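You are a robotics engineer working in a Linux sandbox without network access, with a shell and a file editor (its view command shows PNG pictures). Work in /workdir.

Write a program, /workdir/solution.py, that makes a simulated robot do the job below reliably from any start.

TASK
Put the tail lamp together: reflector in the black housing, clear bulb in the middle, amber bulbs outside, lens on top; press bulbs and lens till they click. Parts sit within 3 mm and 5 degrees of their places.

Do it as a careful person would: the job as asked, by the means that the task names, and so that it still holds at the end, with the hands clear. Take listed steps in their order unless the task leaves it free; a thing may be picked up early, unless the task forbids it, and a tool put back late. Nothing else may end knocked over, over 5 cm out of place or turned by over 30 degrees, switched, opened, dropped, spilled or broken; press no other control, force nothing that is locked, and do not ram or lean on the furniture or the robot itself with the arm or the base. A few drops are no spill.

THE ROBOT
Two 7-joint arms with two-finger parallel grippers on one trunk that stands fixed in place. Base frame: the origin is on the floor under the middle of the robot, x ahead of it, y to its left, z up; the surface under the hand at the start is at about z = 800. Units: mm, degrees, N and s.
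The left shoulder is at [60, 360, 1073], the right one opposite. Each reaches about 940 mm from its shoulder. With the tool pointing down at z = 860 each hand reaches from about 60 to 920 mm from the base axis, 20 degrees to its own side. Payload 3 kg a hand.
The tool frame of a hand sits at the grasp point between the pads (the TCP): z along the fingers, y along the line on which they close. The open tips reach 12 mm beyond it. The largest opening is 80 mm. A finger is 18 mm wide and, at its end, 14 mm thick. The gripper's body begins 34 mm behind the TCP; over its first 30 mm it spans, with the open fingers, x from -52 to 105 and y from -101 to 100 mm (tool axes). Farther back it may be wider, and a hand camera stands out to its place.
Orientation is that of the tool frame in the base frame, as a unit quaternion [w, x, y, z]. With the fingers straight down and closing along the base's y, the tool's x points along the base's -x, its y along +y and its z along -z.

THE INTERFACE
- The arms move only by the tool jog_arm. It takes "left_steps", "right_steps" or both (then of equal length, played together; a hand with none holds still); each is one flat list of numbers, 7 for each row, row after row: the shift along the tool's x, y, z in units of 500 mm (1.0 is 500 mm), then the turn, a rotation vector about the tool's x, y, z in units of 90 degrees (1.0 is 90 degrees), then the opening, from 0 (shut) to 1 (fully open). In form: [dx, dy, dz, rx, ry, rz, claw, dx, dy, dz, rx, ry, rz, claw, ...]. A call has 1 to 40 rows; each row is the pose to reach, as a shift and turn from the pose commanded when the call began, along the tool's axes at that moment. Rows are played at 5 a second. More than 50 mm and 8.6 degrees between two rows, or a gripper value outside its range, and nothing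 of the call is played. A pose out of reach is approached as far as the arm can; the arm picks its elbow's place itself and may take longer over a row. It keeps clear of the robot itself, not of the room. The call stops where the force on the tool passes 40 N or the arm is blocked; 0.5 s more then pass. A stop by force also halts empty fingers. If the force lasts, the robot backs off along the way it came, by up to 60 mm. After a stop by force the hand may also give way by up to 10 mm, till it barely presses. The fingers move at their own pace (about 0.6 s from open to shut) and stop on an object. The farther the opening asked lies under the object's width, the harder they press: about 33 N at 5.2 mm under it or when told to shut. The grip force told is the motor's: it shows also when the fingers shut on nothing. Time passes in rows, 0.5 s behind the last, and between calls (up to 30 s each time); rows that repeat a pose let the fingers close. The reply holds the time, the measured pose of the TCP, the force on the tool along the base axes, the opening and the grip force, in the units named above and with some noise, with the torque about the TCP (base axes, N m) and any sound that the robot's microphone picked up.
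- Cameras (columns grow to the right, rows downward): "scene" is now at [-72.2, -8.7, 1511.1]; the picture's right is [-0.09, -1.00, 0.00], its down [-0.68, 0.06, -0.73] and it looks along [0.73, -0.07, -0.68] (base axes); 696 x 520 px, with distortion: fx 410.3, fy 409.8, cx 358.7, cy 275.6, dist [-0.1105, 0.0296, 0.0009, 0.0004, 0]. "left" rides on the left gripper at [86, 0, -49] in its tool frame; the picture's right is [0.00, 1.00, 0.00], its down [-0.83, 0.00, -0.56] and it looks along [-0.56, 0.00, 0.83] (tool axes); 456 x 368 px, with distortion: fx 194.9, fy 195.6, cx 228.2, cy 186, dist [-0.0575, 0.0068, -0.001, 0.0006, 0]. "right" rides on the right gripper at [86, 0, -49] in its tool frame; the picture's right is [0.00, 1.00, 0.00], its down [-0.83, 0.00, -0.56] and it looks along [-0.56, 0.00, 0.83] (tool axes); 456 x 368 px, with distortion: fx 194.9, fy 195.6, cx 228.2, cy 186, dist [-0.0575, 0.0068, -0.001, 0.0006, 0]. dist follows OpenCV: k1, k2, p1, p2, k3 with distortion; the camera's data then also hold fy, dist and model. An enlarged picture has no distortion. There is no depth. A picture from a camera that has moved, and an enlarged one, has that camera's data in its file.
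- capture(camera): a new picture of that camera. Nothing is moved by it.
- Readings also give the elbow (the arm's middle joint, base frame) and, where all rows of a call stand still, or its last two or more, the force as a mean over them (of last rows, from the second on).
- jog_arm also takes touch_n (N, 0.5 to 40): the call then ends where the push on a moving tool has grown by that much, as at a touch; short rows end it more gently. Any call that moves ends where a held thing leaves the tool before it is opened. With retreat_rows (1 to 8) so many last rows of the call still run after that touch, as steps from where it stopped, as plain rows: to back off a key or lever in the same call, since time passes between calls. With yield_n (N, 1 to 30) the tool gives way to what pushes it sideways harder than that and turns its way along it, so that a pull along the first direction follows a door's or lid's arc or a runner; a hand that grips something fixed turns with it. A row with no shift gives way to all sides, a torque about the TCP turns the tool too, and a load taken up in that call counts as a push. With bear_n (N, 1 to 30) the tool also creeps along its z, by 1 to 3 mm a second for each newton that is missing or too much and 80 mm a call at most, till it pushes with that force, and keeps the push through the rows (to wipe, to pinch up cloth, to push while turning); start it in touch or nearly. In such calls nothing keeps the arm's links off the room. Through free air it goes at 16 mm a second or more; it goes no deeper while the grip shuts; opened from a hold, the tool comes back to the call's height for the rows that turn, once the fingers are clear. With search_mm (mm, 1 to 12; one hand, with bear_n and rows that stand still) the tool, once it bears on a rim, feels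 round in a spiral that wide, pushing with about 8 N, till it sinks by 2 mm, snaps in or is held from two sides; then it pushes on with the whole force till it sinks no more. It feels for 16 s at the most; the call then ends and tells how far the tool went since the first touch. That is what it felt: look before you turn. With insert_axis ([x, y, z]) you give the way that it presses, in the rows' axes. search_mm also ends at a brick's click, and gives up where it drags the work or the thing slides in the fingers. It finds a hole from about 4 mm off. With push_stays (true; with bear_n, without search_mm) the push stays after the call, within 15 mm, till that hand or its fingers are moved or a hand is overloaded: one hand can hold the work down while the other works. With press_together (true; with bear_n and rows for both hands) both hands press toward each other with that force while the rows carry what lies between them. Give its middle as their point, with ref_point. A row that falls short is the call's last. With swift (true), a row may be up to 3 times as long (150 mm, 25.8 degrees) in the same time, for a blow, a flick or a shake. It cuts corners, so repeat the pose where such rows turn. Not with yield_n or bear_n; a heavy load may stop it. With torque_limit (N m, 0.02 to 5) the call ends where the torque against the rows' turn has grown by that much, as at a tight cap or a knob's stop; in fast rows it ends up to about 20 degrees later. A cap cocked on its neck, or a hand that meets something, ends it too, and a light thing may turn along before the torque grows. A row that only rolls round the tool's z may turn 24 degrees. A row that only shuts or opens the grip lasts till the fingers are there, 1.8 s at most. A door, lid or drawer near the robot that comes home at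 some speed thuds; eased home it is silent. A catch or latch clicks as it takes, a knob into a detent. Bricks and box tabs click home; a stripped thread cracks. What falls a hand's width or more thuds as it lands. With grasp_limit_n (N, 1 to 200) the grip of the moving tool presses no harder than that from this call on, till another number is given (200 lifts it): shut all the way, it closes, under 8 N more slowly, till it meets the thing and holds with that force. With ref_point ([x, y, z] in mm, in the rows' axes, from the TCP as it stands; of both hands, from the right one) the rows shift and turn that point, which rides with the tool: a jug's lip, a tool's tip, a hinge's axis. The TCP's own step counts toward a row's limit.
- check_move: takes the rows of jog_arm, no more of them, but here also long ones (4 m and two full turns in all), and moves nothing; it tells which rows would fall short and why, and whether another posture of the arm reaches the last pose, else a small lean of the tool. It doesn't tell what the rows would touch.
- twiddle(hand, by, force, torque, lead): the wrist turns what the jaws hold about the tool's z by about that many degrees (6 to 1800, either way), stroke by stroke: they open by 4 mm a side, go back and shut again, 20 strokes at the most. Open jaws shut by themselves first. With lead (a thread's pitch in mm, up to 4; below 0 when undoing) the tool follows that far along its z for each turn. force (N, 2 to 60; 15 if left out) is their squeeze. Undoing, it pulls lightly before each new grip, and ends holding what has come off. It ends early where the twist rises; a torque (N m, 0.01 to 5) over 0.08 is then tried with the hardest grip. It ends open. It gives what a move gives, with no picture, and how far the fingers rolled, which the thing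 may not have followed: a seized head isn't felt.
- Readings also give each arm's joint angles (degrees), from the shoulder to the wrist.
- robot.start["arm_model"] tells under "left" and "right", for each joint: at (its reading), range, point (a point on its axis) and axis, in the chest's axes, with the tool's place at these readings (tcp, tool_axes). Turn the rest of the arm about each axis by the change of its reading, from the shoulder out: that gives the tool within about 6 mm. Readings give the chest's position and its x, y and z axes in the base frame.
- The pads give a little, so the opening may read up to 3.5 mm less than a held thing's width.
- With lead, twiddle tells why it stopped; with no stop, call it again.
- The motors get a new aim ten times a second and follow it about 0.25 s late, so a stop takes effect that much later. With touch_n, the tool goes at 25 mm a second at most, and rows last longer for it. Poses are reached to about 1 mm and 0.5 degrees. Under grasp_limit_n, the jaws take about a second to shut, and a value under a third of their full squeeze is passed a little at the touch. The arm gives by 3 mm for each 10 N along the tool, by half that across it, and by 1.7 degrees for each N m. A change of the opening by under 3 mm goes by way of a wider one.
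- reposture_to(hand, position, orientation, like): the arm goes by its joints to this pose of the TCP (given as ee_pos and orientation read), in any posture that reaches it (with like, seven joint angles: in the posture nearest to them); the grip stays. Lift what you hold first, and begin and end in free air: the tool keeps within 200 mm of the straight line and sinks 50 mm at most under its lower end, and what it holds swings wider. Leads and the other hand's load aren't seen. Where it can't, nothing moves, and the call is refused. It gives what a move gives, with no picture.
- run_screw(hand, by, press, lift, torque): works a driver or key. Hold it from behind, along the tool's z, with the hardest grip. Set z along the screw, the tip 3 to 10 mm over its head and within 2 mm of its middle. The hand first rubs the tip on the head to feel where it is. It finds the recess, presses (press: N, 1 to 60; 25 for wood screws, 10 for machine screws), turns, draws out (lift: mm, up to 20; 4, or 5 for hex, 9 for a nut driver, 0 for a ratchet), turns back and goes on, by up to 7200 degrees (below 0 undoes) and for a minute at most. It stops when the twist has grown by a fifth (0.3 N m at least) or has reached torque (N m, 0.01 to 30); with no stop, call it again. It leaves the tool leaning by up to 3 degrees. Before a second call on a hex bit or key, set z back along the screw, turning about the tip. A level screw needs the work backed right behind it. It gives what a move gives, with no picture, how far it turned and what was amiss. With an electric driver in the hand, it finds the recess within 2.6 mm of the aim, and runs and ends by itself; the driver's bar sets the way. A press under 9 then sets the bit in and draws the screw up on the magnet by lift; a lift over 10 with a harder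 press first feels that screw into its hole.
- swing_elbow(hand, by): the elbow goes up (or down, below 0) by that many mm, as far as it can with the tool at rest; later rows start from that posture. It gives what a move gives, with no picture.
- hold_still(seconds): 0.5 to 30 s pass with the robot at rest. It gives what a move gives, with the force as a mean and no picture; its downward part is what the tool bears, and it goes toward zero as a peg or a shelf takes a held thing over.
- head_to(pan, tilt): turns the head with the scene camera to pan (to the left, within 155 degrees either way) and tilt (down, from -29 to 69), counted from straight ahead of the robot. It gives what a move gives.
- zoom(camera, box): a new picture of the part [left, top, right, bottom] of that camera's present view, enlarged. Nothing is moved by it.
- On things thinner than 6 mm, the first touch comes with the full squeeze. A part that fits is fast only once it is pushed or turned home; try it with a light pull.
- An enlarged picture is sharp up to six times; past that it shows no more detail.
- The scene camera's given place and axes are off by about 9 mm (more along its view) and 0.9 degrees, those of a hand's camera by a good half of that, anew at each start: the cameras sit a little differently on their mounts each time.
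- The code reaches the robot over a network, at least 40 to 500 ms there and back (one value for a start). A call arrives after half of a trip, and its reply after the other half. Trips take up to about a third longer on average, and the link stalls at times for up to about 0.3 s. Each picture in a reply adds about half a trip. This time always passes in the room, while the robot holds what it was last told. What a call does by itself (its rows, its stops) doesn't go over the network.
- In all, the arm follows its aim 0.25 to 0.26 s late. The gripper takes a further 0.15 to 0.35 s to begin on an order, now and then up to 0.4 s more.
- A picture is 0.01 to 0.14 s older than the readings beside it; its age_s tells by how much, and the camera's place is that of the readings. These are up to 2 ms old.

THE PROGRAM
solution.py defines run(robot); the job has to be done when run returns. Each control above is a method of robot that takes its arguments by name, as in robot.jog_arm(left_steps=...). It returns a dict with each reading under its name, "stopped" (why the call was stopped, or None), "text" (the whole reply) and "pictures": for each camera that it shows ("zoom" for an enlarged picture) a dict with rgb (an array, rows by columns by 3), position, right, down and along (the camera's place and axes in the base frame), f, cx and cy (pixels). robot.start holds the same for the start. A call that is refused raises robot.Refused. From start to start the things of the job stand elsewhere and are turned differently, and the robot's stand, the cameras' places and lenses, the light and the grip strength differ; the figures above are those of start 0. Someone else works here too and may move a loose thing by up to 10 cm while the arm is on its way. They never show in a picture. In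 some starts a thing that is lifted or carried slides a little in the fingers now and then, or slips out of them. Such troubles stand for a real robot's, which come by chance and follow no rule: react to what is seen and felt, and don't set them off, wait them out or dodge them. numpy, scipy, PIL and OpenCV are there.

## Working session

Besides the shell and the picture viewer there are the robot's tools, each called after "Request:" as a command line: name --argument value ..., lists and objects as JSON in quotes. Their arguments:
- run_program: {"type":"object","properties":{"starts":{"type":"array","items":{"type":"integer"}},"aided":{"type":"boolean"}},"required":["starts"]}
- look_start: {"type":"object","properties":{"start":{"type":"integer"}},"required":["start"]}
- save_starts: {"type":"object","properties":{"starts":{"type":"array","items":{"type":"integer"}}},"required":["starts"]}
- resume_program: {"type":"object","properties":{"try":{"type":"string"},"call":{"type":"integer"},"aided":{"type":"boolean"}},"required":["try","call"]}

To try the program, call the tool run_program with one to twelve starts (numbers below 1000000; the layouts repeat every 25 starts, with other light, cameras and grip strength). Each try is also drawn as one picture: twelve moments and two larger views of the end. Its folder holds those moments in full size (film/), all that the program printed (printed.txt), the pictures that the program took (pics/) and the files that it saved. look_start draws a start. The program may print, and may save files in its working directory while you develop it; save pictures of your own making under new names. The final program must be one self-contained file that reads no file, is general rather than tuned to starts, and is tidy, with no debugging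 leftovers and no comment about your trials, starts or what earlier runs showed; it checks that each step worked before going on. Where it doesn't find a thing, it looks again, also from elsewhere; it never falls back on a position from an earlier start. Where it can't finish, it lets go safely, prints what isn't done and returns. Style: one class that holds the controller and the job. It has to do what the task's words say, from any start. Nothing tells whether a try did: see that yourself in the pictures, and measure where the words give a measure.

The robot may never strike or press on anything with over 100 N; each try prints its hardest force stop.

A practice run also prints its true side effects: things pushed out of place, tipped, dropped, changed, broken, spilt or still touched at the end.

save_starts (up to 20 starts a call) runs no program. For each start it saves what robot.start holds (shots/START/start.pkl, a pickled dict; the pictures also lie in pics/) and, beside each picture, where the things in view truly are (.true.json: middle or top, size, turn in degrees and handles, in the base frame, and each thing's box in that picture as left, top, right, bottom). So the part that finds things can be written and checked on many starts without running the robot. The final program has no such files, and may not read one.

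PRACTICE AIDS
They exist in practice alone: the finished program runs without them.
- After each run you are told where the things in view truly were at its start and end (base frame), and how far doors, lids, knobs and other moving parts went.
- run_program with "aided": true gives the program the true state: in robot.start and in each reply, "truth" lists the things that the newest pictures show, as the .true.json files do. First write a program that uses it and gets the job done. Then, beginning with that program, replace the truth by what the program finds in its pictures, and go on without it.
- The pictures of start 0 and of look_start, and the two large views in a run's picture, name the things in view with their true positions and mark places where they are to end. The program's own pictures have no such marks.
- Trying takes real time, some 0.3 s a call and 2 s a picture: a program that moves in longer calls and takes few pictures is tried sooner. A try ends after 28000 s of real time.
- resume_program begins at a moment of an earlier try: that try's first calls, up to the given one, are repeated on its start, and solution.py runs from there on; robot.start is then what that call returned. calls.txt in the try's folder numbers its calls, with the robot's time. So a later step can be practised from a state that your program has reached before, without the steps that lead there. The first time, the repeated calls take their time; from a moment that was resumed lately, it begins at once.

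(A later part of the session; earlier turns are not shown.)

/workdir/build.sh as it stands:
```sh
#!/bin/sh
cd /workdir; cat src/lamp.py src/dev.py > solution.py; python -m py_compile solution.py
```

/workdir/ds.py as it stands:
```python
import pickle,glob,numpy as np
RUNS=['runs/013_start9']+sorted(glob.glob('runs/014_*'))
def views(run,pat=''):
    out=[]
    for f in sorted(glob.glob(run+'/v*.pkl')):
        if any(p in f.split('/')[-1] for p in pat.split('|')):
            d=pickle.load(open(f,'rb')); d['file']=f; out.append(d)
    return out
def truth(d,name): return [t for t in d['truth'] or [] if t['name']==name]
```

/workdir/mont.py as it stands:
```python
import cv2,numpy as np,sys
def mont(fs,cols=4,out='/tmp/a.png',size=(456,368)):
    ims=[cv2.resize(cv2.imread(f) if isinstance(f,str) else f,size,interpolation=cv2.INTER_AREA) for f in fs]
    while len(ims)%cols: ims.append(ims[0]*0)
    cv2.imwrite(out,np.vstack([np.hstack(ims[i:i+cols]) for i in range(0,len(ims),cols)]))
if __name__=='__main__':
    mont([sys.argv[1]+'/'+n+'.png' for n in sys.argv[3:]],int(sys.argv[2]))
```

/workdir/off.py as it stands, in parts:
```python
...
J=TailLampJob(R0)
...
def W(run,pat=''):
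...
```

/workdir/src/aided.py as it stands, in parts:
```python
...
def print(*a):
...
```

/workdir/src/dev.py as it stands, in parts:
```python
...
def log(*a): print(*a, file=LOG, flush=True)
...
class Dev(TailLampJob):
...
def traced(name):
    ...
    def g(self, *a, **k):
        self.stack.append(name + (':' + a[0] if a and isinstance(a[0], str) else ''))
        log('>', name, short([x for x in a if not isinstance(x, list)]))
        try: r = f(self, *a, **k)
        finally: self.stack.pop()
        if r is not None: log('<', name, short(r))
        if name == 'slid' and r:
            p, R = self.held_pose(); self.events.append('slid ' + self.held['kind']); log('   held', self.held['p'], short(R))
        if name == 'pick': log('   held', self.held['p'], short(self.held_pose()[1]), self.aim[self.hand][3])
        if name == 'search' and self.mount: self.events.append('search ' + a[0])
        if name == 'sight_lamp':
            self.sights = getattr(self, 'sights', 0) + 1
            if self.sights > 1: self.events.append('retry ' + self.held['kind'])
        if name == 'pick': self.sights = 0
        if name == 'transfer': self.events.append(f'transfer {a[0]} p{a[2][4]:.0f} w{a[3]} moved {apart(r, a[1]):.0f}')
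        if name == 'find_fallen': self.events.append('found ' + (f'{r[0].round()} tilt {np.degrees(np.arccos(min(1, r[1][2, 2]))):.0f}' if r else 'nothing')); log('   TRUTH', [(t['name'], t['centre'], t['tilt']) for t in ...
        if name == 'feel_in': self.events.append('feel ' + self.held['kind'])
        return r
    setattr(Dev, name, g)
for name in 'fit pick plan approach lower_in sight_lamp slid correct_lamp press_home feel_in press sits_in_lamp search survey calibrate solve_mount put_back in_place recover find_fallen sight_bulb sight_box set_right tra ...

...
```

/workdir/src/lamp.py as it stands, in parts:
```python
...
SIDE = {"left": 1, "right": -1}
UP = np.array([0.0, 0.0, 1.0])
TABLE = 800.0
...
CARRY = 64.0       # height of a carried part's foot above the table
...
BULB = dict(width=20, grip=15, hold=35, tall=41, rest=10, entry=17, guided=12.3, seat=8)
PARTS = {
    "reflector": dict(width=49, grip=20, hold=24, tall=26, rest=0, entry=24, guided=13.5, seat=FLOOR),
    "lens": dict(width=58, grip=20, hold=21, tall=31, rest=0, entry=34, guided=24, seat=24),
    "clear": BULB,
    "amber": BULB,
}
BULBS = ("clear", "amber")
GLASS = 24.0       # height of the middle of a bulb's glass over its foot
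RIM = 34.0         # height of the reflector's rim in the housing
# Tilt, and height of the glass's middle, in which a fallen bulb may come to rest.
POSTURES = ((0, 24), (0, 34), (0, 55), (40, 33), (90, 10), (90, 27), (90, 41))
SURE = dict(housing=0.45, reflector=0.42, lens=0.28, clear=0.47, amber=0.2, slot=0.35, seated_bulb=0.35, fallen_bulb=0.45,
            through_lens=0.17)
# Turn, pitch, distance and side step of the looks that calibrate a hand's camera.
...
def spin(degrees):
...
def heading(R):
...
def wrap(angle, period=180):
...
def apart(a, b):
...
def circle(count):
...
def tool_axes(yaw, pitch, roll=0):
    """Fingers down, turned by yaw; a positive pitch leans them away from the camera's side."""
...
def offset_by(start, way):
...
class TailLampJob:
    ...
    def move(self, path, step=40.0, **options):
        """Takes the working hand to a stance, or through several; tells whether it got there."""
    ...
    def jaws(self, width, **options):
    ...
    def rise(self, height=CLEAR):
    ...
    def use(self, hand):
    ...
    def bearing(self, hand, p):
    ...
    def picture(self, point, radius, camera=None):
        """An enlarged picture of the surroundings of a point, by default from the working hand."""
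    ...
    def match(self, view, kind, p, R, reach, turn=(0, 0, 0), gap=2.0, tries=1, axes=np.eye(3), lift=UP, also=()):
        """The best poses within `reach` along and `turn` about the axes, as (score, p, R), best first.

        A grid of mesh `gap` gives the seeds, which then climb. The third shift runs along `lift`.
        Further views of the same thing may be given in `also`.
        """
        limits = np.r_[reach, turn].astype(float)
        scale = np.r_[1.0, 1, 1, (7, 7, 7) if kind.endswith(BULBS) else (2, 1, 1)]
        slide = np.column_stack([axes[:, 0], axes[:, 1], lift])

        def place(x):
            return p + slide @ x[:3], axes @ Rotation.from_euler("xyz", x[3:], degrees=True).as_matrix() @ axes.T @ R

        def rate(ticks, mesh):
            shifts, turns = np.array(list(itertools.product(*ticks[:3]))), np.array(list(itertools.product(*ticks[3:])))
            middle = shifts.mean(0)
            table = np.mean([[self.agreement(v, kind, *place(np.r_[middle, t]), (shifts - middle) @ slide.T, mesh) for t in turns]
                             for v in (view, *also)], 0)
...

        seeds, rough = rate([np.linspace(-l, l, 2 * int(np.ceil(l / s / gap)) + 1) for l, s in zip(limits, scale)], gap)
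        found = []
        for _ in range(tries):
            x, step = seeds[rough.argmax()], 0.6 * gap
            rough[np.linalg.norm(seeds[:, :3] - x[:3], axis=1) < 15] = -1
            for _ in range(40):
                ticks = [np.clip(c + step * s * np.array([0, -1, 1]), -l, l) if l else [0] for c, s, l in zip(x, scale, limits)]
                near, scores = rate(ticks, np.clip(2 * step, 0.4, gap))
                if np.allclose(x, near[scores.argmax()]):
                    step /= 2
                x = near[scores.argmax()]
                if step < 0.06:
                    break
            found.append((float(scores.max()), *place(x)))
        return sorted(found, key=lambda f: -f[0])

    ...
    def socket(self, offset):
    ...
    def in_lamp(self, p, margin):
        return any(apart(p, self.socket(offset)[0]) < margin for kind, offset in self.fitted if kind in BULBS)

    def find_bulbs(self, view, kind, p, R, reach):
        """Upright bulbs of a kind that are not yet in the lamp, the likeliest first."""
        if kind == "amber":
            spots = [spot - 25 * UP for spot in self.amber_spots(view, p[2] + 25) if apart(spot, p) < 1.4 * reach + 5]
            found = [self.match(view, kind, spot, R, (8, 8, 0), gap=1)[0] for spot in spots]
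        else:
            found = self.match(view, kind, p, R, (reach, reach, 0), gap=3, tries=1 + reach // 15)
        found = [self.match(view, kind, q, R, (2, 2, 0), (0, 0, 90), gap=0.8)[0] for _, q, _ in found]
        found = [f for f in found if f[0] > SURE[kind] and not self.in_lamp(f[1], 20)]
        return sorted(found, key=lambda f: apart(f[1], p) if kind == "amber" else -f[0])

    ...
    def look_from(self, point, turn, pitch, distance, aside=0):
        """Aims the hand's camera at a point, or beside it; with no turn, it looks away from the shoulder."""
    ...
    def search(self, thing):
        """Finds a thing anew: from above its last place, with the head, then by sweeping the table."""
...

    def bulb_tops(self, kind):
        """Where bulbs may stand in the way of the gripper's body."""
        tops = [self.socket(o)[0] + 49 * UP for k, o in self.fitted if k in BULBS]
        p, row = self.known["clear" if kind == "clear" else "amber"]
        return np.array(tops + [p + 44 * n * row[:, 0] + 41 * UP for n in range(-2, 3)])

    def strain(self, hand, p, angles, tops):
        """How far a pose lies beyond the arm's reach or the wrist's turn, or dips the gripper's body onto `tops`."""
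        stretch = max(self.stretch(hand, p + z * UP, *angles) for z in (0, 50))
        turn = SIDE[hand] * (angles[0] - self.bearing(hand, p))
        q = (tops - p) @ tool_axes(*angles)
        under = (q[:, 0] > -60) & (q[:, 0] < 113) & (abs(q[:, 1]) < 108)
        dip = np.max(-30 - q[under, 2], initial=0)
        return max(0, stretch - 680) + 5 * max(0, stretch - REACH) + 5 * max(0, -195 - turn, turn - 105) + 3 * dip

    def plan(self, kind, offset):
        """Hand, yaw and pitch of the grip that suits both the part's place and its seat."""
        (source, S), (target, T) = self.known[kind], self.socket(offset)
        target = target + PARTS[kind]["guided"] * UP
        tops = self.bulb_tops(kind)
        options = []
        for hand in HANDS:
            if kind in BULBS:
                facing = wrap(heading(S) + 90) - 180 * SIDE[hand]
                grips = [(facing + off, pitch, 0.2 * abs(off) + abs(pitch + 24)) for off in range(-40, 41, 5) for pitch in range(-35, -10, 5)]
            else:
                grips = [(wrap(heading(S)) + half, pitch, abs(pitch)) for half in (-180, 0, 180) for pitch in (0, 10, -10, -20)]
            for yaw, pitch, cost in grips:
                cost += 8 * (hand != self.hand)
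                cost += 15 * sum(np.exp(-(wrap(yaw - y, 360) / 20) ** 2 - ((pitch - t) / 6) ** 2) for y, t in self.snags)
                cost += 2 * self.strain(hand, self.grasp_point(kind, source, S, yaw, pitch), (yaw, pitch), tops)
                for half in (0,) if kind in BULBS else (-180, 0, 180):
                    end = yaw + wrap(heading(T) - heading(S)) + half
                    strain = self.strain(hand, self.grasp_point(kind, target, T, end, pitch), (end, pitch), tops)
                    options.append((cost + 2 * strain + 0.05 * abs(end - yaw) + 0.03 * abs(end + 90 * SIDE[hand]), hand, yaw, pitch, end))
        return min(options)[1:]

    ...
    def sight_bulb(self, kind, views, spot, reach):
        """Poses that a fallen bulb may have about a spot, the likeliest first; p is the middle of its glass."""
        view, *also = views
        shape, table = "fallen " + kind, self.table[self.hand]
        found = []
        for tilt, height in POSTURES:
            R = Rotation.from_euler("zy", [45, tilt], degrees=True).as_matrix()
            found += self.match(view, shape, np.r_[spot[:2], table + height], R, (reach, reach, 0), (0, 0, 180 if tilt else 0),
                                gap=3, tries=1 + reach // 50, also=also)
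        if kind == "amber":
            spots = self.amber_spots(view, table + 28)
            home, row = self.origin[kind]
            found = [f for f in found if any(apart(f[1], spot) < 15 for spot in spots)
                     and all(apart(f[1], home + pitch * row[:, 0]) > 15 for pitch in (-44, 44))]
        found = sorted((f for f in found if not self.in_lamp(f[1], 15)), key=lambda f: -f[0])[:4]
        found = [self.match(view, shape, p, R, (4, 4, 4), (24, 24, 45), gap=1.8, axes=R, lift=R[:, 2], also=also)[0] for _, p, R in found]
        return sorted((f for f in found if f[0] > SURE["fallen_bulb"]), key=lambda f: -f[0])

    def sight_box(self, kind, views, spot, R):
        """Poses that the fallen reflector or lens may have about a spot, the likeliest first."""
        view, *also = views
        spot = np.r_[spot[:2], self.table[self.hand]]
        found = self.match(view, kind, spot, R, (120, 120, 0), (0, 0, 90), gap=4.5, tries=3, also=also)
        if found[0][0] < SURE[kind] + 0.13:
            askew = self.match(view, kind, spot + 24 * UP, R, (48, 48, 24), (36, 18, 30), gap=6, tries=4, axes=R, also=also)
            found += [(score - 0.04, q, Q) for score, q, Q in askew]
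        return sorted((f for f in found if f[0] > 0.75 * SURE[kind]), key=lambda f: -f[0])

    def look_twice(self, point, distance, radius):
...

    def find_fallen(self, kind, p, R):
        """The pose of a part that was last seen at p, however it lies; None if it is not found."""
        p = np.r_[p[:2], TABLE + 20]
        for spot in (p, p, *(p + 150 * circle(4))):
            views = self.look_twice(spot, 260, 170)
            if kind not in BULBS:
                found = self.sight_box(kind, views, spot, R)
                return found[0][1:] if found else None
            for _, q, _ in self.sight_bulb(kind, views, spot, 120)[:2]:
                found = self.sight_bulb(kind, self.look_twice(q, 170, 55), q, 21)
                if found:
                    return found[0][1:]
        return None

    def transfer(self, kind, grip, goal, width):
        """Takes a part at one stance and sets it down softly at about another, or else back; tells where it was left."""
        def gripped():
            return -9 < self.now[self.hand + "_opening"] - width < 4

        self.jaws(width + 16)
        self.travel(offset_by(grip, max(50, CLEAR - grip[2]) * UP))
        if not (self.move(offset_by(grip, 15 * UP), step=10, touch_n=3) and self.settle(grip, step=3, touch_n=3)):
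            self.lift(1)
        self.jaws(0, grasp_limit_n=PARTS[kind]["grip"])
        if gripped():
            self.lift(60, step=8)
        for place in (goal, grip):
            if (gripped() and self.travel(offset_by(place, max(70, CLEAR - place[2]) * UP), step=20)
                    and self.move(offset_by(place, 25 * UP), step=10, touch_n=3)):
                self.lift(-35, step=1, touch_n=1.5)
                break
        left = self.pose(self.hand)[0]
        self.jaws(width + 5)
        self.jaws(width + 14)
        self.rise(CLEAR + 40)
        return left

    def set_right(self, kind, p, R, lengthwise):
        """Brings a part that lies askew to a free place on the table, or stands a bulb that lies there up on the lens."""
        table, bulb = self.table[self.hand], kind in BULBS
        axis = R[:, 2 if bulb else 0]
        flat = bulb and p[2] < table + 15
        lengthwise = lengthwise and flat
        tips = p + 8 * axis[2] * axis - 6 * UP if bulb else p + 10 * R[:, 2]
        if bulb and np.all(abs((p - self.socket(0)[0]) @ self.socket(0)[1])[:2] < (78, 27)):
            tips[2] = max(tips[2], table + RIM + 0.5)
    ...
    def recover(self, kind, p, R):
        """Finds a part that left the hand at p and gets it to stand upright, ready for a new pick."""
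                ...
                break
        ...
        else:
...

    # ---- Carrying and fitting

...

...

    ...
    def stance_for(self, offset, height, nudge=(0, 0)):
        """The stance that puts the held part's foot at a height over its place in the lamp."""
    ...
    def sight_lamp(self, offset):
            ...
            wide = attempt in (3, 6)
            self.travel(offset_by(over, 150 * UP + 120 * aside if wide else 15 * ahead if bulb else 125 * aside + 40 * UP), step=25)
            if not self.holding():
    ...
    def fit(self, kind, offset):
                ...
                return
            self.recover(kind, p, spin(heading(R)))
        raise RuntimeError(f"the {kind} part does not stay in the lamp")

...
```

View /tmp/a.png

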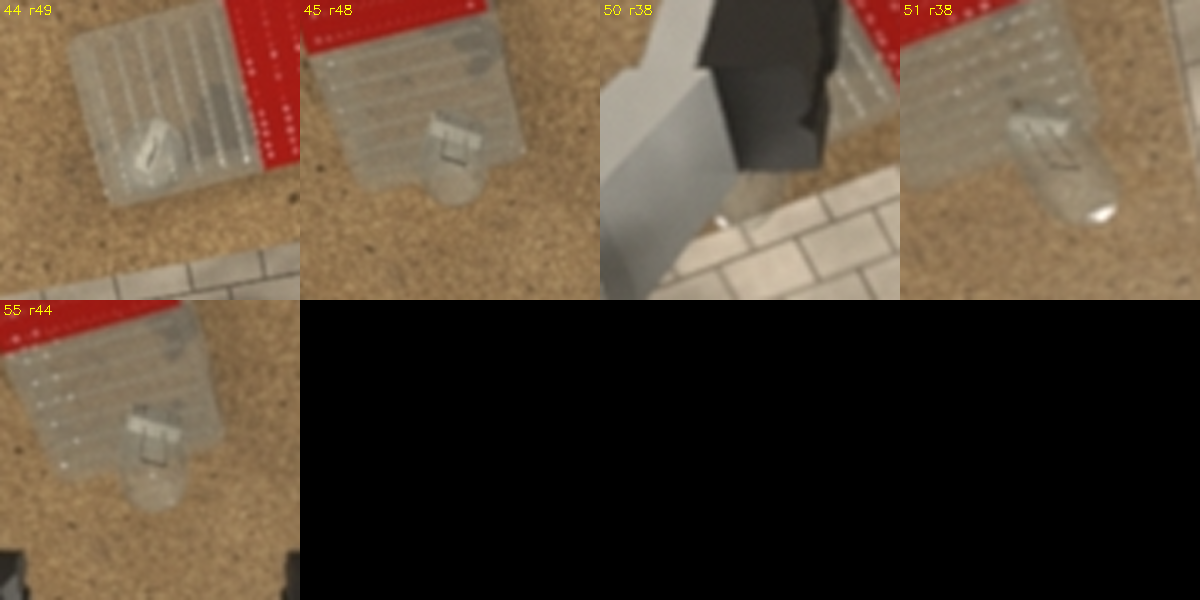

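```bash
cd /workdir; python - <<'E'
s=open('src/lamp.py').read()
def rep(a,b,n=1):
    global s
    assert s.count(a)==n,(a,s.count(a))
    s=s.replace(a,b)
rep('''        slide = np.column_stack([axes[:, 0], axes[:, 1], lift])
''','''        finest = 1.2 if kind.startswith("fallen") else 0.4
        slide = np.column_stack([axes[:, 0], axes[:, 1], lift])
''')
rep('np.clip(2 * step, 0.4, gap)','np.clip(2 * step, finest, gap)')
rep('if step < 0.06:','if step < 0.15 * finest:')
open('src/lamp.py','w').write(s)
E
cat > t23.py <<'E'
from off import *
lamp.SURE['fallen_bulb']=0.3
def pairs():
    for r in (240,241,242,243,244,245,247,249):
        L=W(f'031_start{r}','drop'); 
        for a,b in list(zip(L[::2],L[1::2]))[:2]: yield r,a,b
    for r in ('032_start241','032_start243','034_start241','034_start244'):
        L=W(r,'find_fallen')
        for a,b in list(zip(L[::2],L[1::2]))[:(4 if '032' in r else 12)]: yield r,a,b
part=int(sys.argv[1])
for i,(r,a,b) in enumerate(pairs()):
    if i%2!=part: continue
    kind='clear' if 'clear' in a['tag'] else 'amber'
    v=a['view']; ray=v['axes']@np.r_[(np.array([228,184])-v['centre'])/v['f'],1]; p=v['eye']+ray*(820-v['eye'][2])/ray[2]
    close=np.linalg.norm(v['eye']-p)<220
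    J.hand=a['hand']; J.table=a['table']; J.known=a['known']; J.fitted=a['fitted']; J.origin={kind:(np.zeros(3),np.eye(3))}
    t=time.time(); F=J.sight_bulb(kind,[a['view'],b['view']],p,21 if close else 120)
    tr=[(x['centre'],x['tilt']) for x in (a['truth'] or []) if kind in x['name']] or [((0,0,0),0)]
    tr=min(tr,key=lambda t:apart(np.array(t[0]),p))
    print(r,a['file'].split('/')[-1][1:4],kind,'close' if close else 'far  ',f'{time.time()-t:.0f}s tilt',tr[1],'z',tr[0][2],'|',*[f'{s:.2f} e{np.linalg.norm(q-3.5*Q[:,2]-tr[0]):.0f} t{np.degrees(np.arccos(Q[2,2])):.0f};' for s,q,Q in F])
E
export OMP_NUM_THREADS=1; (python t23.py 0 > /tmp/o0 & python t23.py 1 > /tmp/o1; wait); cat /tmp/o0 /tmp/o1 | sort
```

```text
032_start241 036 amber far   12s tilt 18 z 831.0 | 0.71 e2 t10; 0.61 e6 t12; 0.54 e6 t45; 0.49 e7 t107;
032_start241 038 amber close 6s tilt 18 z 831.0 | 0.75 e2 t12; 0.58 e6 t15; 0.53 e6 t44; 0.47 e16 t91;
032_start241 040 amber far   13s tilt 90 z 810.0 | 0.61 e4 t106; 0.54 e11 t72; 0.48 e16 t42; 0.40 e18 t25;
032_start241 042 amber close 5s tilt 90 z 810.0 | 0.66 e4 t107; 0.50 e13 t72; 0.39 e17 t51; 0.33 e18 t30;
032_start243 026 clear far   11s tilt 0 z 821.0 | 0.66 e1 t0; 0.59 e79 t66; 0.59 e5 t8; 0.54 e46 t86;
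032_start243 028 clear close 5s tilt 0 z 821.0 | 0.73 e1 t3; 0.65 e6 t4; 0.65 e5 t7; 0.39 e9 t66;
032_start243 046 amber far   12s tilt 0 z 821.0 | 0.57 e1 t3; 0.54 e4 t7; 0.52 e6 t3; 0.41 e6 t75;
032_start243 048 amber close 5s tilt 0 z 821.0 | 0.68 e1 t2; 0.57 e6 t2; 0.57 e5 t7; 0.33 e13 t123;
034_start241 036 amber far   11s tilt 52 z 831.0 | 0.69 e3 t66; 0.60 e5 t27; 0.56 e2 t26; 0.50 e4 t38;
034_start241 038 amber close 7s tilt 52 z 831.0 | 0.73 e1 t68; 0.70 e3 t64; 0.55 e6 t9; 0.50 e8 t58;
034_start241 040 amber far   14s tilt 90 z 810.0 | 0.61 e1 t76; 0.48 e10 t62; 0.41 e11 t33; 0.41 e15 t48;
034_start241 042 amber close 6s tilt 90 z 810.0 | 0.64 e1 t76; 0.45 e12 t33; 0.43 e10 t65; 0.37 e24 t25;
034_start241 045 amber far   8s tilt 0 z 851.0 | 0.57 e1 t0;
034_start241 047 amber close 6s tilt 0 z 851.0 | 0.65 e2 t0; 0.40 e18 t32; 0.37 e17 t28; 0.30 e28 t9;
034_start244 029 clear far   12s tilt 36 z 830.0 | 0.66 e2 t25; 0.48 e152 t107; 0.46 e59 t24; 0.46 e123 t74;
034_start244 031 clear close 7s tilt 36 z 830.0 | 0.56 e4 t26; 0.56 e4 t26; 0.40 e9 t69; 0.38 e14 t75;
034_start244 033 clear far   12s tilt 90 z 810.0 | 0.68 e1 t113; 0.61 e93 t88; 0.55 e157 t27; 0.50 e162 t27;
034_start244 035 clear close 6s tilt 90 z 810.0 | 0.72 e2 t78; 0.57 e10 t62; 0.51 e8 t17; 0.45 e17 t33;
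034_start244 037 clear close 6s tilt 90 z 810.0 | 0.45 e94 t104; 0.43 e120 t3; 0.38 e98 t58; 0.35 e93 t89;
034_start244 039 clear far   10s tilt 90 z 810.0 | 0.67 e1 t113; 0.62 e93 t88; 0.60 e95 t103; 0.60 e10 t58;
034_start244 041 clear close 7s tilt 90 z 810.0 | 0.72 e1 t77; 0.57 e10 t58; 0.51 e9 t25; 0.46 e15 t48;
034_start244 044 clear far   12s tilt 0 z 851.0 | 0.57 e142 t108; 0.51 e152 t20; 0.46 e151 t113; 0.44 e5 t28;
034_start244 046 clear close 6s tilt 0 z 851.0 | 0.48 e159 t94; 0.46 e138 t94; 0.46 e150 t14; 0.45 e138 t97;
034_start244 048 clear close 8s tilt 0 z 851.0 | 0.53 e145 t63; 0.48 e138 t91; 0.46 e159 t89; 0.37 e174 t32;
034_start244 050 clear far   13s tilt 0 z 851.0 | 0.58 e32 t54; 0.52 e33 t33; 0.52 e102 t90; 0.50 e103 t96;
034_start244 052 clear close 6s tilt 0 z 851.0 | 0.47 e32 t32; 0.45 e36 t91; 0.44 e35 t24; 0.43 e23 t65;
240 026 clear far   12s tilt 90 z 826.0 | 0.56 e8 t104; 0.55 e120 t33; 0.54 e3 t104; 0.53 e12 t39;
240 032 amber far   12s tilt 56 z 830.0 | 0.65 e1 t46; 0.59 e6 t118; 0.56 e4 t32; 0.56 e5 t32;
241 026 clear far   12s tilt 90 z 810.0 | 0.85 e2 t96; 0.79 e2 t91; 0.53 e18 t85; 0.45 e165 t72;
241 032 amber far   12s tilt 0 z 821.0 | 0.57 e2 t8; 0.56 e4 t8; 0.42 e5 t63; 0.39 e17 t78;
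242 026 clear far   11s tilt 91 z 827.0 | 0.61 e6 t61; 0.54 e2 t52; 0.50 e155 t92; 0.48 e81 t90;
242 032 amber far   11s tilt 28 z 832.0 | 0.65 e6 t21; 0.64 e14 t27; 0.62 e4 t36; 0.41 e33 t92;
243 028 clear far   12s tilt 82 z 828.0 | 0.72 e1 t109; 0.61 e12 t94; 0.59 e4 t52; 0.51 e27 t66;
243 034 amber far   15s tilt 41 z 830.0 | 0.77 e2 t40; 0.74 e2 t33; 0.66 e6 t33; 0.49 e6 t118;
244 026 clear far   14s tilt 90 z 810.0 | 0.58 e70 t82; 0.54 e71 t78; 0.44 e101 t65; 0.44 e3 t103;
244 032 amber far   10s tilt 90 z 810.0 | 0.64 e1 t93; 0.51 e12 t81;
245 026 clear far   13s tilt 90 z 810.0 | 0.69 e2 t94; 0.62 e3 t94; 0.55 e11 t66; 0.49 e82 t65;
245 032 amber far   14s tilt 38 z 830.0 | 0.63 e2 t71; 0.61 e2 t65; 0.57 e1 t13; 0.55 e5 t12;
247 026 clear far   12s tilt 92 z 827.0 | 0.71 e1 t93; 0.66 e2 t53; 0.64 e13 t109; 0.55 e14 t113;
247 032 amber far   15s tilt 91 z 827.0 | 0.69 e3 t112; 0.59 e2 t58; 0.55 e7 t29; 0.54 e12 t122;
249 028 clear far   12s tilt 92 z 827.0 | 0.67 e1 t68; 0.65 e1 t86; 0.60 e4 t70; 0.58 e21 t74;
249 034 amber far   14s tilt 91 z 827.0 | 0.68 e2 t84; 0.62 e2 t71; 0.58 e7 t12; 0.55 e10 t102;
```

```bash
cd /workdir; python - <<'E'
s=open('src/lamp.py').read()
def rep(a,b,n=1):
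    global s
    assert s.count(a)==n,(a,s.count(a))
    s=s.replace(a,b)
rep('''SURE = dict(housing=0.45, reflector=0.42, lens=0.28, clear=0.47, amber=0.2, slot=0.35, seated_bulb=0.35, fallen_bulb=0.45,
            through_lens=0.17)''','''SURE = dict(housing=0.45, reflector=0.42, lens=0.28, clear=0.47, amber=0.2, slot=0.35, through_lens=0.17,
            seated_bulb=0.35, standing_bulb=0.45, fallen_bulb=0.55)''')
rep('''            found = self.match(view, kind, p, R, (reach, reach, 0), gap=3, tries=1 + reach // 15)
''','''            found = self.match(view, kind, p, R, (reach, reach, 0), gap=3, tries=1 + reach // 15) + [(0, p, R)]
''')
rep('(24, 24, 45), gap=1.8','(24, 24, 90), gap=1.8')
rep('''        return sorted((f for f in found if f[0] > SURE["fallen_bulb"]), key=lambda f: -f[0])''','''        return sorted((f for f in found if f[0] > SURE["fallen_bulb"] - reach / 2000), key=lambda f: -f[0])''')
rep('self.sight_bulb(kind, views, spot, 120)[:2]:','self.sight_bulb(kind, views, spot, 120):')
rep('15 * ahead if bulb else 125 * aside + 40 * UP), step=25)','15 * ahead if bulb else 105 * aside), step=25)')
a=s.index('    def set_right(self'); b=s.index('    # ---- Carrying and fitting')
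s=s[:a]+'''    def grip_fallen(self, kind, p, R, across):
        """Chooses the hand and the stance that take a fallen part from above, its jaws turned by `across` from the usual way."""
        axis = R[:, 2 if kind in BULBS else 0]
        tips = p + 8 * axis[2] * axis - 6 * UP if kind in BULBS else p + 10 * R[:, 2]
        tips[2] -= self.table[self.hand]
        if kind in BULBS and self.over_lamp(p):
            tips[2] = max(tips[2], RIM + 0.5)
        yaw = np.degrees(np.arctan2(axis[1], axis[0])) + across
        tops = np.reshape([self.socket(o)[0] + 49 * UP for k, o in self.fitted if k in BULBS], (-1, 3))
        _, hand, *angles = min(
            (self.strain(hand, tips + (TABLE + 12) * UP, (yaw + half, pitch, roll), tops) + abs(pitch) + 2 * abs(roll)
             + 10 * (half % 360 == 0) + 15 * (hand != self.hand), hand, yaw + half, pitch, roll)
            for hand in HANDS for half in range(-360, 361, 180) for pitch in (0, -20, 20) for roll in (0, -12, 12))
        self.use(hand)
        return np.r_[tips + self.table[hand] * UP - 12 * tool_axes(*angles)[:, 2], angles]

    def stands(self, kind, p, rest):
        """Looks from close by whether a bulb stands at p on something of this height, and notes its pose if so."""
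        p = np.r_[p[:2], self.table[self.hand] + rest]
        self.look_from(p + 20 * UP, 140, -23, 170)
        score, q, Q = self.match(self.picture(p + 20 * UP, 40), kind, p, np.eye(3), (4, 4, 0), (0, 0, 90), gap=1)[0]
        if score > SURE["standing_bulb"]:
            self.known[kind], self.rest[kind] = (q, Q), rest
        return score > SURE["standing_bulb"]

    def recover_bulb(self, kind, p):
        """Gets a fallen bulb to stand: it is laid on the table where the reflector was, and from there stood on the lens."""
        endwise = False
        for _ in range(8):
            seen = self.find_fallen(kind, p)
            if not seen:
                return False
            q, Q = seen
            height = q[2] - self.table[self.hand]
            rest = min(SUPPORTS, key=lambda rest: abs(rest + GLASS - height))
            if Q[2, 2] > 0.85 and not self.over_lamp(q) and self.stands(kind, q, rest):
                return True
            flat = height < 15
            endwise = endwise and flat
            grip = self.grip_fallen(kind, q, Q, 90 * endwise)
            dome = tool_axes(*grip[3:])[:, 0] @ Q[:, 2]
            if flat and dome > 0.5 and grip[4] == 0:
                self.search("lens")
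                lens, L = self.known["lens"]
                angles = self.bearing(self.hand, lens) - 140 * SIDE[self.hand], -90, 0
                along = tool_axes(*angles)[:, 2]
                place = lens - 62 * np.sign(along @ L[:, 0]) * L[:, 0] + (SUPPORTS[-1] + GLASS) * UP
                p = self.transfer(kind, grip, np.r_[place - 6 * along, angles], BULB["width"])
                if self.stands(kind, p + 6 * along, SUPPORTS[-1]):
                    return True
            else:
                place = self.origin["reflector"][0]
                yaw = self.bearing(self.hand, place) - SIDE[self.hand] * (90 if endwise else 180 * (dome > 0))
                p = self.transfer(kind, grip, np.r_[place + 22 * UP, yaw, grip[4], 0], BULB["tall" if endwise else "width"])
            endwise = not endwise and apart(p, q) < 20
        return False

    def recover_box(self, kind, p, R):
        """Finds the fallen reflector or lens; if it lies askew, it is set down level where it stood at first."""
        for _ in range(4):
            seen = self.sight_box(kind, self.look_twice(np.r_[p[:2], TABLE + 20], 260, 170), p, R)
            if not seen:
                return False
            q, Q = seen
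            if Q[2, 2] > 0.995 and q[2] < self.table[self.hand] + 5:
                self.known[kind] = q, spin(heading(Q))
                return True
            grip = self.grip_fallen(kind, q, Q, 0)
            place, home = self.origin[kind]
            goal = np.r_[place + 22 * UP, grip[3] + wrap(heading(home) - grip[3]), grip[4], 0]
            p = self.transfer(kind, grip, goal, PARTS[kind]["width"])
            R = spin(self.aim[self.hand][3])
        return False

'''+s[b:]
a=s.index('    def find_fallen(self'); b=s.index('    def transfer(self')
s=s[:a]+'''    def find_fallen(self, kind, p):
        """The pose of a bulb that was last seen at p, however it lies, or None."""
        p = np.r_[p[:2], TABLE + 20]
        for spot in (p, p, *(p + 150 * circle(4))):
            for _, q, _ in self.sight_bulb(kind, self.look_twice(spot, 260, 170), spot, 120):
                found = self.sight_bulb(kind, self.look_twice(q, 170, 55), q, 21)
                if found:
                    return found[0][1:]
        return None

'''+s[b:]
rep('''        """Poses that the fallen reflector or lens may have about a spot, the likeliest first."""''','''        """The pose of the fallen reflector or lens about a spot, or None."""''')
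rep('''        return sorted((f for f in found if f[0] > 0.75 * SURE[kind]), key=lambda f: -f[0])
''','''        score, q, Q = max(found, key=lambda f: f[0])
        return (q, Q) if score > 0.75 * SURE[kind] else None
''')
rep('''            self.recover(kind, p, spin(heading(R)))
''','''            self.known[kind] = p, spin(heading(R))
            if not (self.recover_bulb(kind, p) if kind in BULBS else self.recover_box(kind, *self.known[kind])):
                self.search(kind)
''')
rep('''    def find_bulbs(self''','''    def over_lamp(self, p):
        middle, R = self.socket(0)
        return bool(np.all(abs((p - middle) @ R)[:2] < (78, 27)))

    def find_bulbs(self''')
rep('''# Tilt, and height of the glass's middle''','''SUPPORTS = (0, 10, 18, 31)     # heights of the table, the groove in the bulb block, the block and the lens
# Tilt, and height of the glass's middle''')
# plan keeps its own list of tops
a=s.index('    def bulb_tops(self'); b=s.index('    def strain(self')
s=s[:a]+'''    def fitted_tops(self):
        return [self.socket(offset)[0] + 49 * UP for kind, offset in self.fitted if kind in BULBS]

'''+s[b:]
rep('''        tops = self.bulb_tops(kind)
''','''        bulb, row = self.known["clear" if kind == "clear" else "amber"]
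        tops = self.fitted_tops() + [bulb + 44 * n * row[:, 0] + 41 * UP for n in range(-2, 3)]
''')
rep('q = (tops - p) @ tool_axes(*angles)','q = (np.reshape(tops, (-1, 3)) - p) @ tool_axes(*angles)')
rep('''        tops = np.reshape([self.socket(o)[0] + 49 * UP for k, o in self.fitted if k in BULBS], (-1, 3))
''','''        tops = self.fitted_tops()
''')
rep('''        return any(apart(p, self.socket(offset)[0]) < margin for kind, offset in self.fitted if kind in BULBS)''','''        return any(apart(p, top) < margin for top in self.fitted_tops())''')
open('src/lamp.py','w').write(s)
d=open('src/dev.py').read()
d=d.replace("recover find_fallen sight_bulb sight_box set_right transfer'","recover_bulb recover_box stands find_fallen sight_bulb sight_box grip_fallen transfer'")
d=d.replace("if name == 'find_fallen':","if name == 'stands': self.events.append(f'stands {r}')\n        if name in ('find_fallen', 'sight_box'):")
d=d.replace("""; log('   TRUTH', [(t['name'], t['centre'], t['tilt']) for t in self.robot.truth or [] if a[0] in t['name']])""","""; tr = [(t['centre'], t['tilt']) for t in self.robot.truth or [] if a[0] in t['name']]; log('   TRUTH', tr); self.events[-1] += ' T' + str(min(tr, key=lambda t: apart(np.array(t[0]), r[0] if r else np.zeros(3)))) if tr else ''""")
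open('src/dev.py','w').write(d)
E
cat > src/exp11.py <<'E'

_sl = Dev.sight_lamp
def sight_lamp(self, offset):
    kind = self.held['kind']
    if not hasattr(self, 'rng'):
        self.rng = np.random.default_rng(int(abs(sum(self.robot.start['right_ee_pos'])) * 10)); self.done = []
    rng = self.rng
    if kind not in BULBS and self.done.count(kind) < 2:
        self.done.append(kind)
        over = self.stance_for(offset, CARRY); aside = spin(over[3])[:, 1]; aside = aside * np.sign(aside @ (self.shoulder[self.hand] - over[:3]))
        hover = offset_by(over, 105 * aside); self.rise(over[2]); start = self.aim[self.hand]
        a, b = (start, hover) if rng.uniform() < 0.5 else (hover, over)
        f = rng.uniform(0.3, 1.0)
        self.move(a, step=25); n = np.linalg.norm((b - a)[:3])
        self.move(a + max(0, f - 60 / n) * (b - a), step=25)
        self.claw[self.hand] = (PARTS[kind]['width'] + 20) / 80; self.move(a + f * (b - a), step=25)
        self.jaws(0)
        log('#### DROP', kind, self.robot.count); self.events.append(f'DROP {kind} leg{int(a is hover)} {f:.1f}')
        return
    _sl(self, offset)
Dev.sight_lamp = sight_lamp
E
cat src/lamp.py src/dev.py src/exp11.py > solution.py; python -m py_compile solution.py
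```

```text
(no output)
```

Request:
run_program --starts '[245,250,253,264]' --aided true

```text
start 245: the program ran to its end; ended at 784 s after 456 calls; force stops 0; side effects: none; picture: runs/035_start245/film.png
truly, at the start (base frame, mm): tail lamp housing middle [737.0, -247.0, 812.0], turned -85.0 degrees; lamp reflector middle [600.0, -83.0, 813.0], turned -91.0 degrees; amber bulb middle [724.0, -76.0, 830.0], turned -105.0 degrees; clear bulb middle [713.0, -118.0, 830.0], turned -105.0 degrees; amber bulb middle [735.0, -33.0, 830.0], turned -105.0 degrees; tail lamp lens middle [639.0, -270.0, 815.0], turned -97.0 degrees; bulb block middle [724.0, -76.0, 809.0], turned -105.0 degrees; new spark plug middle [840.0, -403.0, 810.0], turned -82.0 degrees; used spark plug middle [840.0, -351.0, 810.0], turned -102.0 degrees; battery pack latch middle [844.0, -600.0, 831.0], turned to -0.0 degrees (shut 0.0, open 14.0); blue rag middle [866.0, -492.0, 803.0], its own corners [[794.0, -436.0, 803.0], [814.0, -564.0, 803.0], [940.0, -548.0, 805.0], [921.0, -420.0, 804.0]], 100% lying open; long engine bolt middle [839.0, -210.0, 808.0], turned -80.0 degrees; vice jaw middle [950.0, 44.0, 868.0], slid to 36.0 (shut 0.0, open 60.0)
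truly, at the end (base frame, mm): tail lamp housing middle [745.0, -246.0, 812.0], turned -85.0 degrees; lamp reflector middle [745.0, -247.0, 821.0], turned -85.0 degrees; amber bulb middle [749.0, -296.0, 829.0], turned -85.0 degrees; clear bulb middle [745.0, -246.0, 829.0], turned -86.0 degrees; amber bulb middle [740.0, -197.0, 829.0], turned -84.0 degrees; tail lamp lens middle [654.0, -259.0, 815.0], turned -77.0 degrees
truly, parts that move: battery pack latch turns from 0 (shut) to 14 (open) degrees: -0 at the start, -0 to -0 on the way, -0 at the end; vice jaw slides from 0 (shut) to 60 (open) mm: 36 at the start, 36 to 36 on the way, 36 at the end; spark plug tester button slides from 0 (shut) to 3 (open) mm: -0 at the start, -0 to -0 on the way, -0 at the end; contact arm of the spark plug tester turns from 0 (shut) to 108 (open) degrees: 108 at the start, 108 to 108 on the way, 108 at the end; vice handle turns from 0 (shut) to 5400 (open) degrees: 3240 at the start, 3240 to 3240 on the way, 3240 at the end
Stopped: the lamp was not found. Not fitted: lens
['DROP reflector leg1 1.0', 'found [ 707. -248.  823.] tilt 6 T([707.0, -249.0, 837.0], 7)', 'transfer reflector p0 w49 moved 197', 'found [600. -83. 800.] tilt 0 T([600.0, -83.0, 813.0], 0)', 'STOP stopped in row 6 (right hand): the held thing left the tool; the commanded pose ', 'DROP reflector leg1 0.4', 'found nothing T([616.0, -84.0, 813.0], 0)', 'search reflector', 'slid amber', 'DROP lens leg1 0.8', 'found [ 689. -247.  815.] tilt 26 T([681.0, -248.0, 827.0], 27)', 'transfer lens p0 w58 moved 0', 'found [ 669. -249.  800.] tilt 0 T([669.0, -249.0, 815.0], 0)', 'DROP lens leg0 0.8', 'found [ 655. -260.  800.] tilt 0 T([655.0, -260.0, 815.0], 0)'] t=784 cpu=176 pics=130

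start 250: the program ran to its end; ended at 563 s after 359 calls; force stops 0; side effects: none; picture: runs/035_start250/film.png
truly, at the start (base frame, mm): tail lamp housing middle [746.0, -118.0, 812.0], turned -94.0 degrees; lamp reflector middle [610.0, -29.0, 813.0], turned -155.0 degrees; amber bulb middle [812.0, 66.0, 830.0], turned -88.0 degrees; clear bulb middle [813.0, 22.0, 830.0], turned -88.0 degrees; amber bulb middle [810.0, 110.0, 830.0], turned -88.0 degrees; tail lamp lens middle [612.0, -200.0, 815.0], turned -112.0 degrees; used spark plug middle [840.0, -251.0, 810.0], turned -102.0 degrees; new spark plug middle [840.0, -303.0, 810.0], turned -82.0 degrees; long engine bolt middle [839.0, -110.0, 808.0], turned -80.0 degrees; bulb block middle [812.0, 66.0, 809.0], turned -88.0 degrees; blue rag middle [866.0, -392.0, 803.0], its own corners [[794.0, -336.0, 803.0], [814.0, -464.0, 803.0], [940.0, -448.0, 805.0], [921.0, -320.0, 804.0]], 100% lying open; wire brush middle [930.0, -200.0, 820.0], turned -87.0 degrees; battery pack latch middle [844.0, -500.0, 831.0], turned to -0.0 degrees (shut 0.0, open 14.0)
truly, at the end (base frame, mm): tail lamp housing middle [748.0, -115.0, 812.0], turned -95.0 degrees; lamp reflector middle [748.0, -115.0, 821.0], turned -95.0 degrees; amber bulb middle [744.0, -165.0, 829.0], turned -94.0 degrees; clear bulb middle [748.0, -115.0, 829.0], turned -96.0 degrees; amber bulb middle [752.0, -65.0, 829.0], turned -94.0 degrees; tail lamp lens middle [748.0, -115.0, 840.0], turned -95.0 degrees
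truly, parts that move: battery pack latch turns from 0 (shut) to 14 (open) degrees: -0 at the start, -0 to -0 on the way, -0 at the end; spark plug tester button slides from 0 (shut) to 3 (open) mm: -0 at the start, -0 to -0 on the way, -0 at the end; vice jaw slides from 0 (shut) to 60 (open) mm: 36 at the start, 36 to 36 on the way, 36 at the end; vice handle turns from 0 (shut) to 5400 (open) degrees: 3240 at the start, 3240 to 3240 on the way, 3240 at the end; contact arm of the spark plug tester turns from 0 (shut) to 108 (open) degrees: 108 at the start, 108 to 108 on the way, 108 at the end; parts scale tare button slides from 0 (shut) to 2 (open) mm: -0 at the start, -0 to -0 on the way, -0 at the end
The tail lamp is together.
['search reflector', 'DROP reflector leg1 0.3', 'found [652. -88. 820.] tilt 15 T([654.0, -86.0, 833.0], 15)', 'transfer reflector p0 w49 moved 115', 'found [677.  28. 800.] tilt 0 T([678.0, 27.0, 813.0], 0)', 'DROP reflector leg1 0.7', 'found [ 669. -105.  822.] tilt 17 T([671.0, -103.0, 835.0], 17)', 'transfer reflector p0 w49 moved 130', 'found [674.  28. 800.] tilt 0 T([674.0, 27.0, 813.0], 0)', 'DROP lens leg0 0.8', 'found [ 619. -176.  800.] tilt 0 T([619.0, -177.0, 815.0], 0)', 'DROP lens leg0 0.7', 'found [ 623. -161.  800.] tilt 0 T([623.0, -162.0, 815.0], 0)'] t=563 cpu=114 pics=103

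start 253: the program ran to its end; ended at 352 s after 194 calls; force stops 0; side effects: none; picture: runs/035_start253/film.png
truly, at the start (base frame, mm): tail lamp housing middle [756.0, -69.0, 812.0], turned -101.0 degrees; lamp reflector middle [636.0, 86.0, 813.0], turned -85.0 degrees; amber bulb middle [817.0, 103.0, 830.0], turned -76.0 degrees; clear bulb middle [828.0, 60.0, 830.0], turned -76.0 degrees; amber bulb middle [806.0, 146.0, 830.0], turned -76.0 degrees; tail lamp lens middle [655.0, -141.0, 815.0], turned -96.0 degrees; new spark plug middle [890.0, -253.0, 810.0], turned -82.0 degrees; used spark plug middle [890.0, -201.0, 810.0], turned -102.0 degrees; blue rag middle [916.0, -342.0, 803.0], its own corners [[844.0, -286.0, 803.0], [864.0, -414.0, 803.0], [990.0, -398.0, 805.0], [971.0, -270.0, 804.0]], 100% lying open; battery pack latch middle [894.0, -450.0, 831.0], turned to -0.0 degrees (shut 0.0, open 14.0); long engine bolt middle [889.0, -60.0, 808.0], turned -80.0 degrees; wire brush middle [980.0, -150.0, 820.0], turned -87.0 degrees; bulb block middle [817.0, 103.0, 809.0], turned -76.0 degrees; battery pack middle [950.0, -450.0, 822.0], turned -90.0 degrees
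truly, at the end (base frame, mm): tail lamp housing middle [782.0, -71.0, 812.0], turned -101.0 degrees; lamp reflector middle [726.0, -58.0, 813.0], turned -100.0 degrees; amber bulb middle [817.0, 103.0, 830.0], turned -76.0 degrees; clear bulb middle [828.0, 60.0, 830.0], turned -76.0 degrees; amber bulb middle [806.0, 146.0, 830.0], turned -76.0 degrees; tail lamp lens middle [655.0, -141.0, 815.0], turned -96.0 degrees
truly, parts that move: battery pack latch turns from 0 (shut) to 14 (open) degrees: -0 at the start, -0 to -0 on the way, -0 at the end; vice jaw slides from 0 (shut) to 60 (open) mm: 36 at the start, 36 to 36 on the way, 36 at the end; vice handle turns from 0 (shut) to 5400 (open) degrees: 3240 at the start, 3240 to 3240 on the way, 3240 at the end; spark plug tester button slides from 0 (shut) to 3 (open) mm: -0 at the start, -0 to -0 on the way, -0 at the end; contact arm of the spark plug tester turns from 0 (shut) to 108 (open) degrees: 108 at the start, 108 to 108 on the way, 108 at the end
Stopped: the reflector part could not be picked. Not fitted: reflector, clear, amber, amber, lens
['DROP reflector leg1 1.0', 'found [722. -63. 831.] tilt 12 T([723.0, -61.0, 839.0], 12)', 'transfer reflector p0 w49 moved 173', 'found [637.  87. 799.] tilt 0 T([636.0, 88.0, 813.0], 0)', 'DROP reflector leg1 0.8', 'found [700. -58. 822.] tilt 37 T([707.0, -56.0, 835.0], 38)', 'transfer reflector p0 w49 moved 1', 'found [727. -59. 799.] tilt 0 T([726.0, -58.0, 813.0], 0)'] t=352 cpu=85 pics=56

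start 264: the program ran to its end; ended at 189 s after 136 calls; force stops 0; side effects: none; picture: runs/035_start264/film.png
truly, at the start (base frame, mm): tail lamp housing middle [781.0, -107.0, 812.0], turned -101.0 degrees; lamp reflector middle [670.0, -14.0, 813.0], turned 112.0 degrees; amber bulb middle [810.0, 65.0, 830.0], turned -73.0 degrees; clear bulb middle [823.0, 23.0, 830.0], turned -73.0 degrees; amber bulb middle [798.0, 107.0, 830.0], turned -73.0 degrees; tail lamp lens middle [636.0, -220.0, 815.0], turned -86.0 degrees; bulb block middle [810.0, 65.0, 809.0], turned -73.0 degrees; used spark plug middle [890.0, -251.0, 810.0], turned -102.0 degrees; new spark plug middle [890.0, -303.0, 810.0], turned -82.0 degrees; vice jaw middle [1000.0, 144.0, 868.0], slid to 36.0 (shut 0.0, open 60.0); long engine bolt middle [889.0, -110.0, 808.0], turned -80.0 degrees; vice handle middle [1000.0, 153.0, 852.0], turned to 3240.0 degrees (shut 0.0, open 5400.0)
truly, at the end (base frame, mm): tail lamp housing middle [787.0, -106.0, 812.0], turned -101.0 degrees; lamp reflector middle [720.0, -94.0, 813.0], turned 79.0 degrees; amber bulb middle [810.0, 65.0, 830.0], turned -73.0 degrees; clear bulb middle [823.0, 23.0, 830.0], turned -73.0 degrees; amber bulb middle [798.0, 107.0, 830.0], turned -73.0 degrees; tail lamp lens middle [636.0, -220.0, 815.0], turned -86.0 degrees
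truly, parts that move: vice jaw slides from 0 (shut) to 60 (open) mm: 36 at the start, 36 to 36 on the way, 36 at the end; vice handle turns from 0 (shut) to 5400 (open) degrees: 3240 at the start, 3240 to 3240 on the way, 3240 at the end; battery pack latch turns from 0 (shut) to 14 (open) degrees: -0 at the start, -0 to -0 on the way, -0 at the end; spark plug tester button slides from 0 (shut) to 3 (open) mm: -0 at the start, -0 to -0 on the way, -0 at the end; contact arm of the spark plug tester turns from 0 (shut) to 108 (open) degrees: 108 at the start, 108 to 108 on the way, 108 at the end
Stopped: the reflector part could not be picked. Not fitted: reflector, clear, amber, amber, lens
['DROP reflector leg1 0.8', 'found [720. -95. 800.] tilt 0 T([720.0, -94.0, 813.0], 0)'] t=189 cpu=39 pics=45
```

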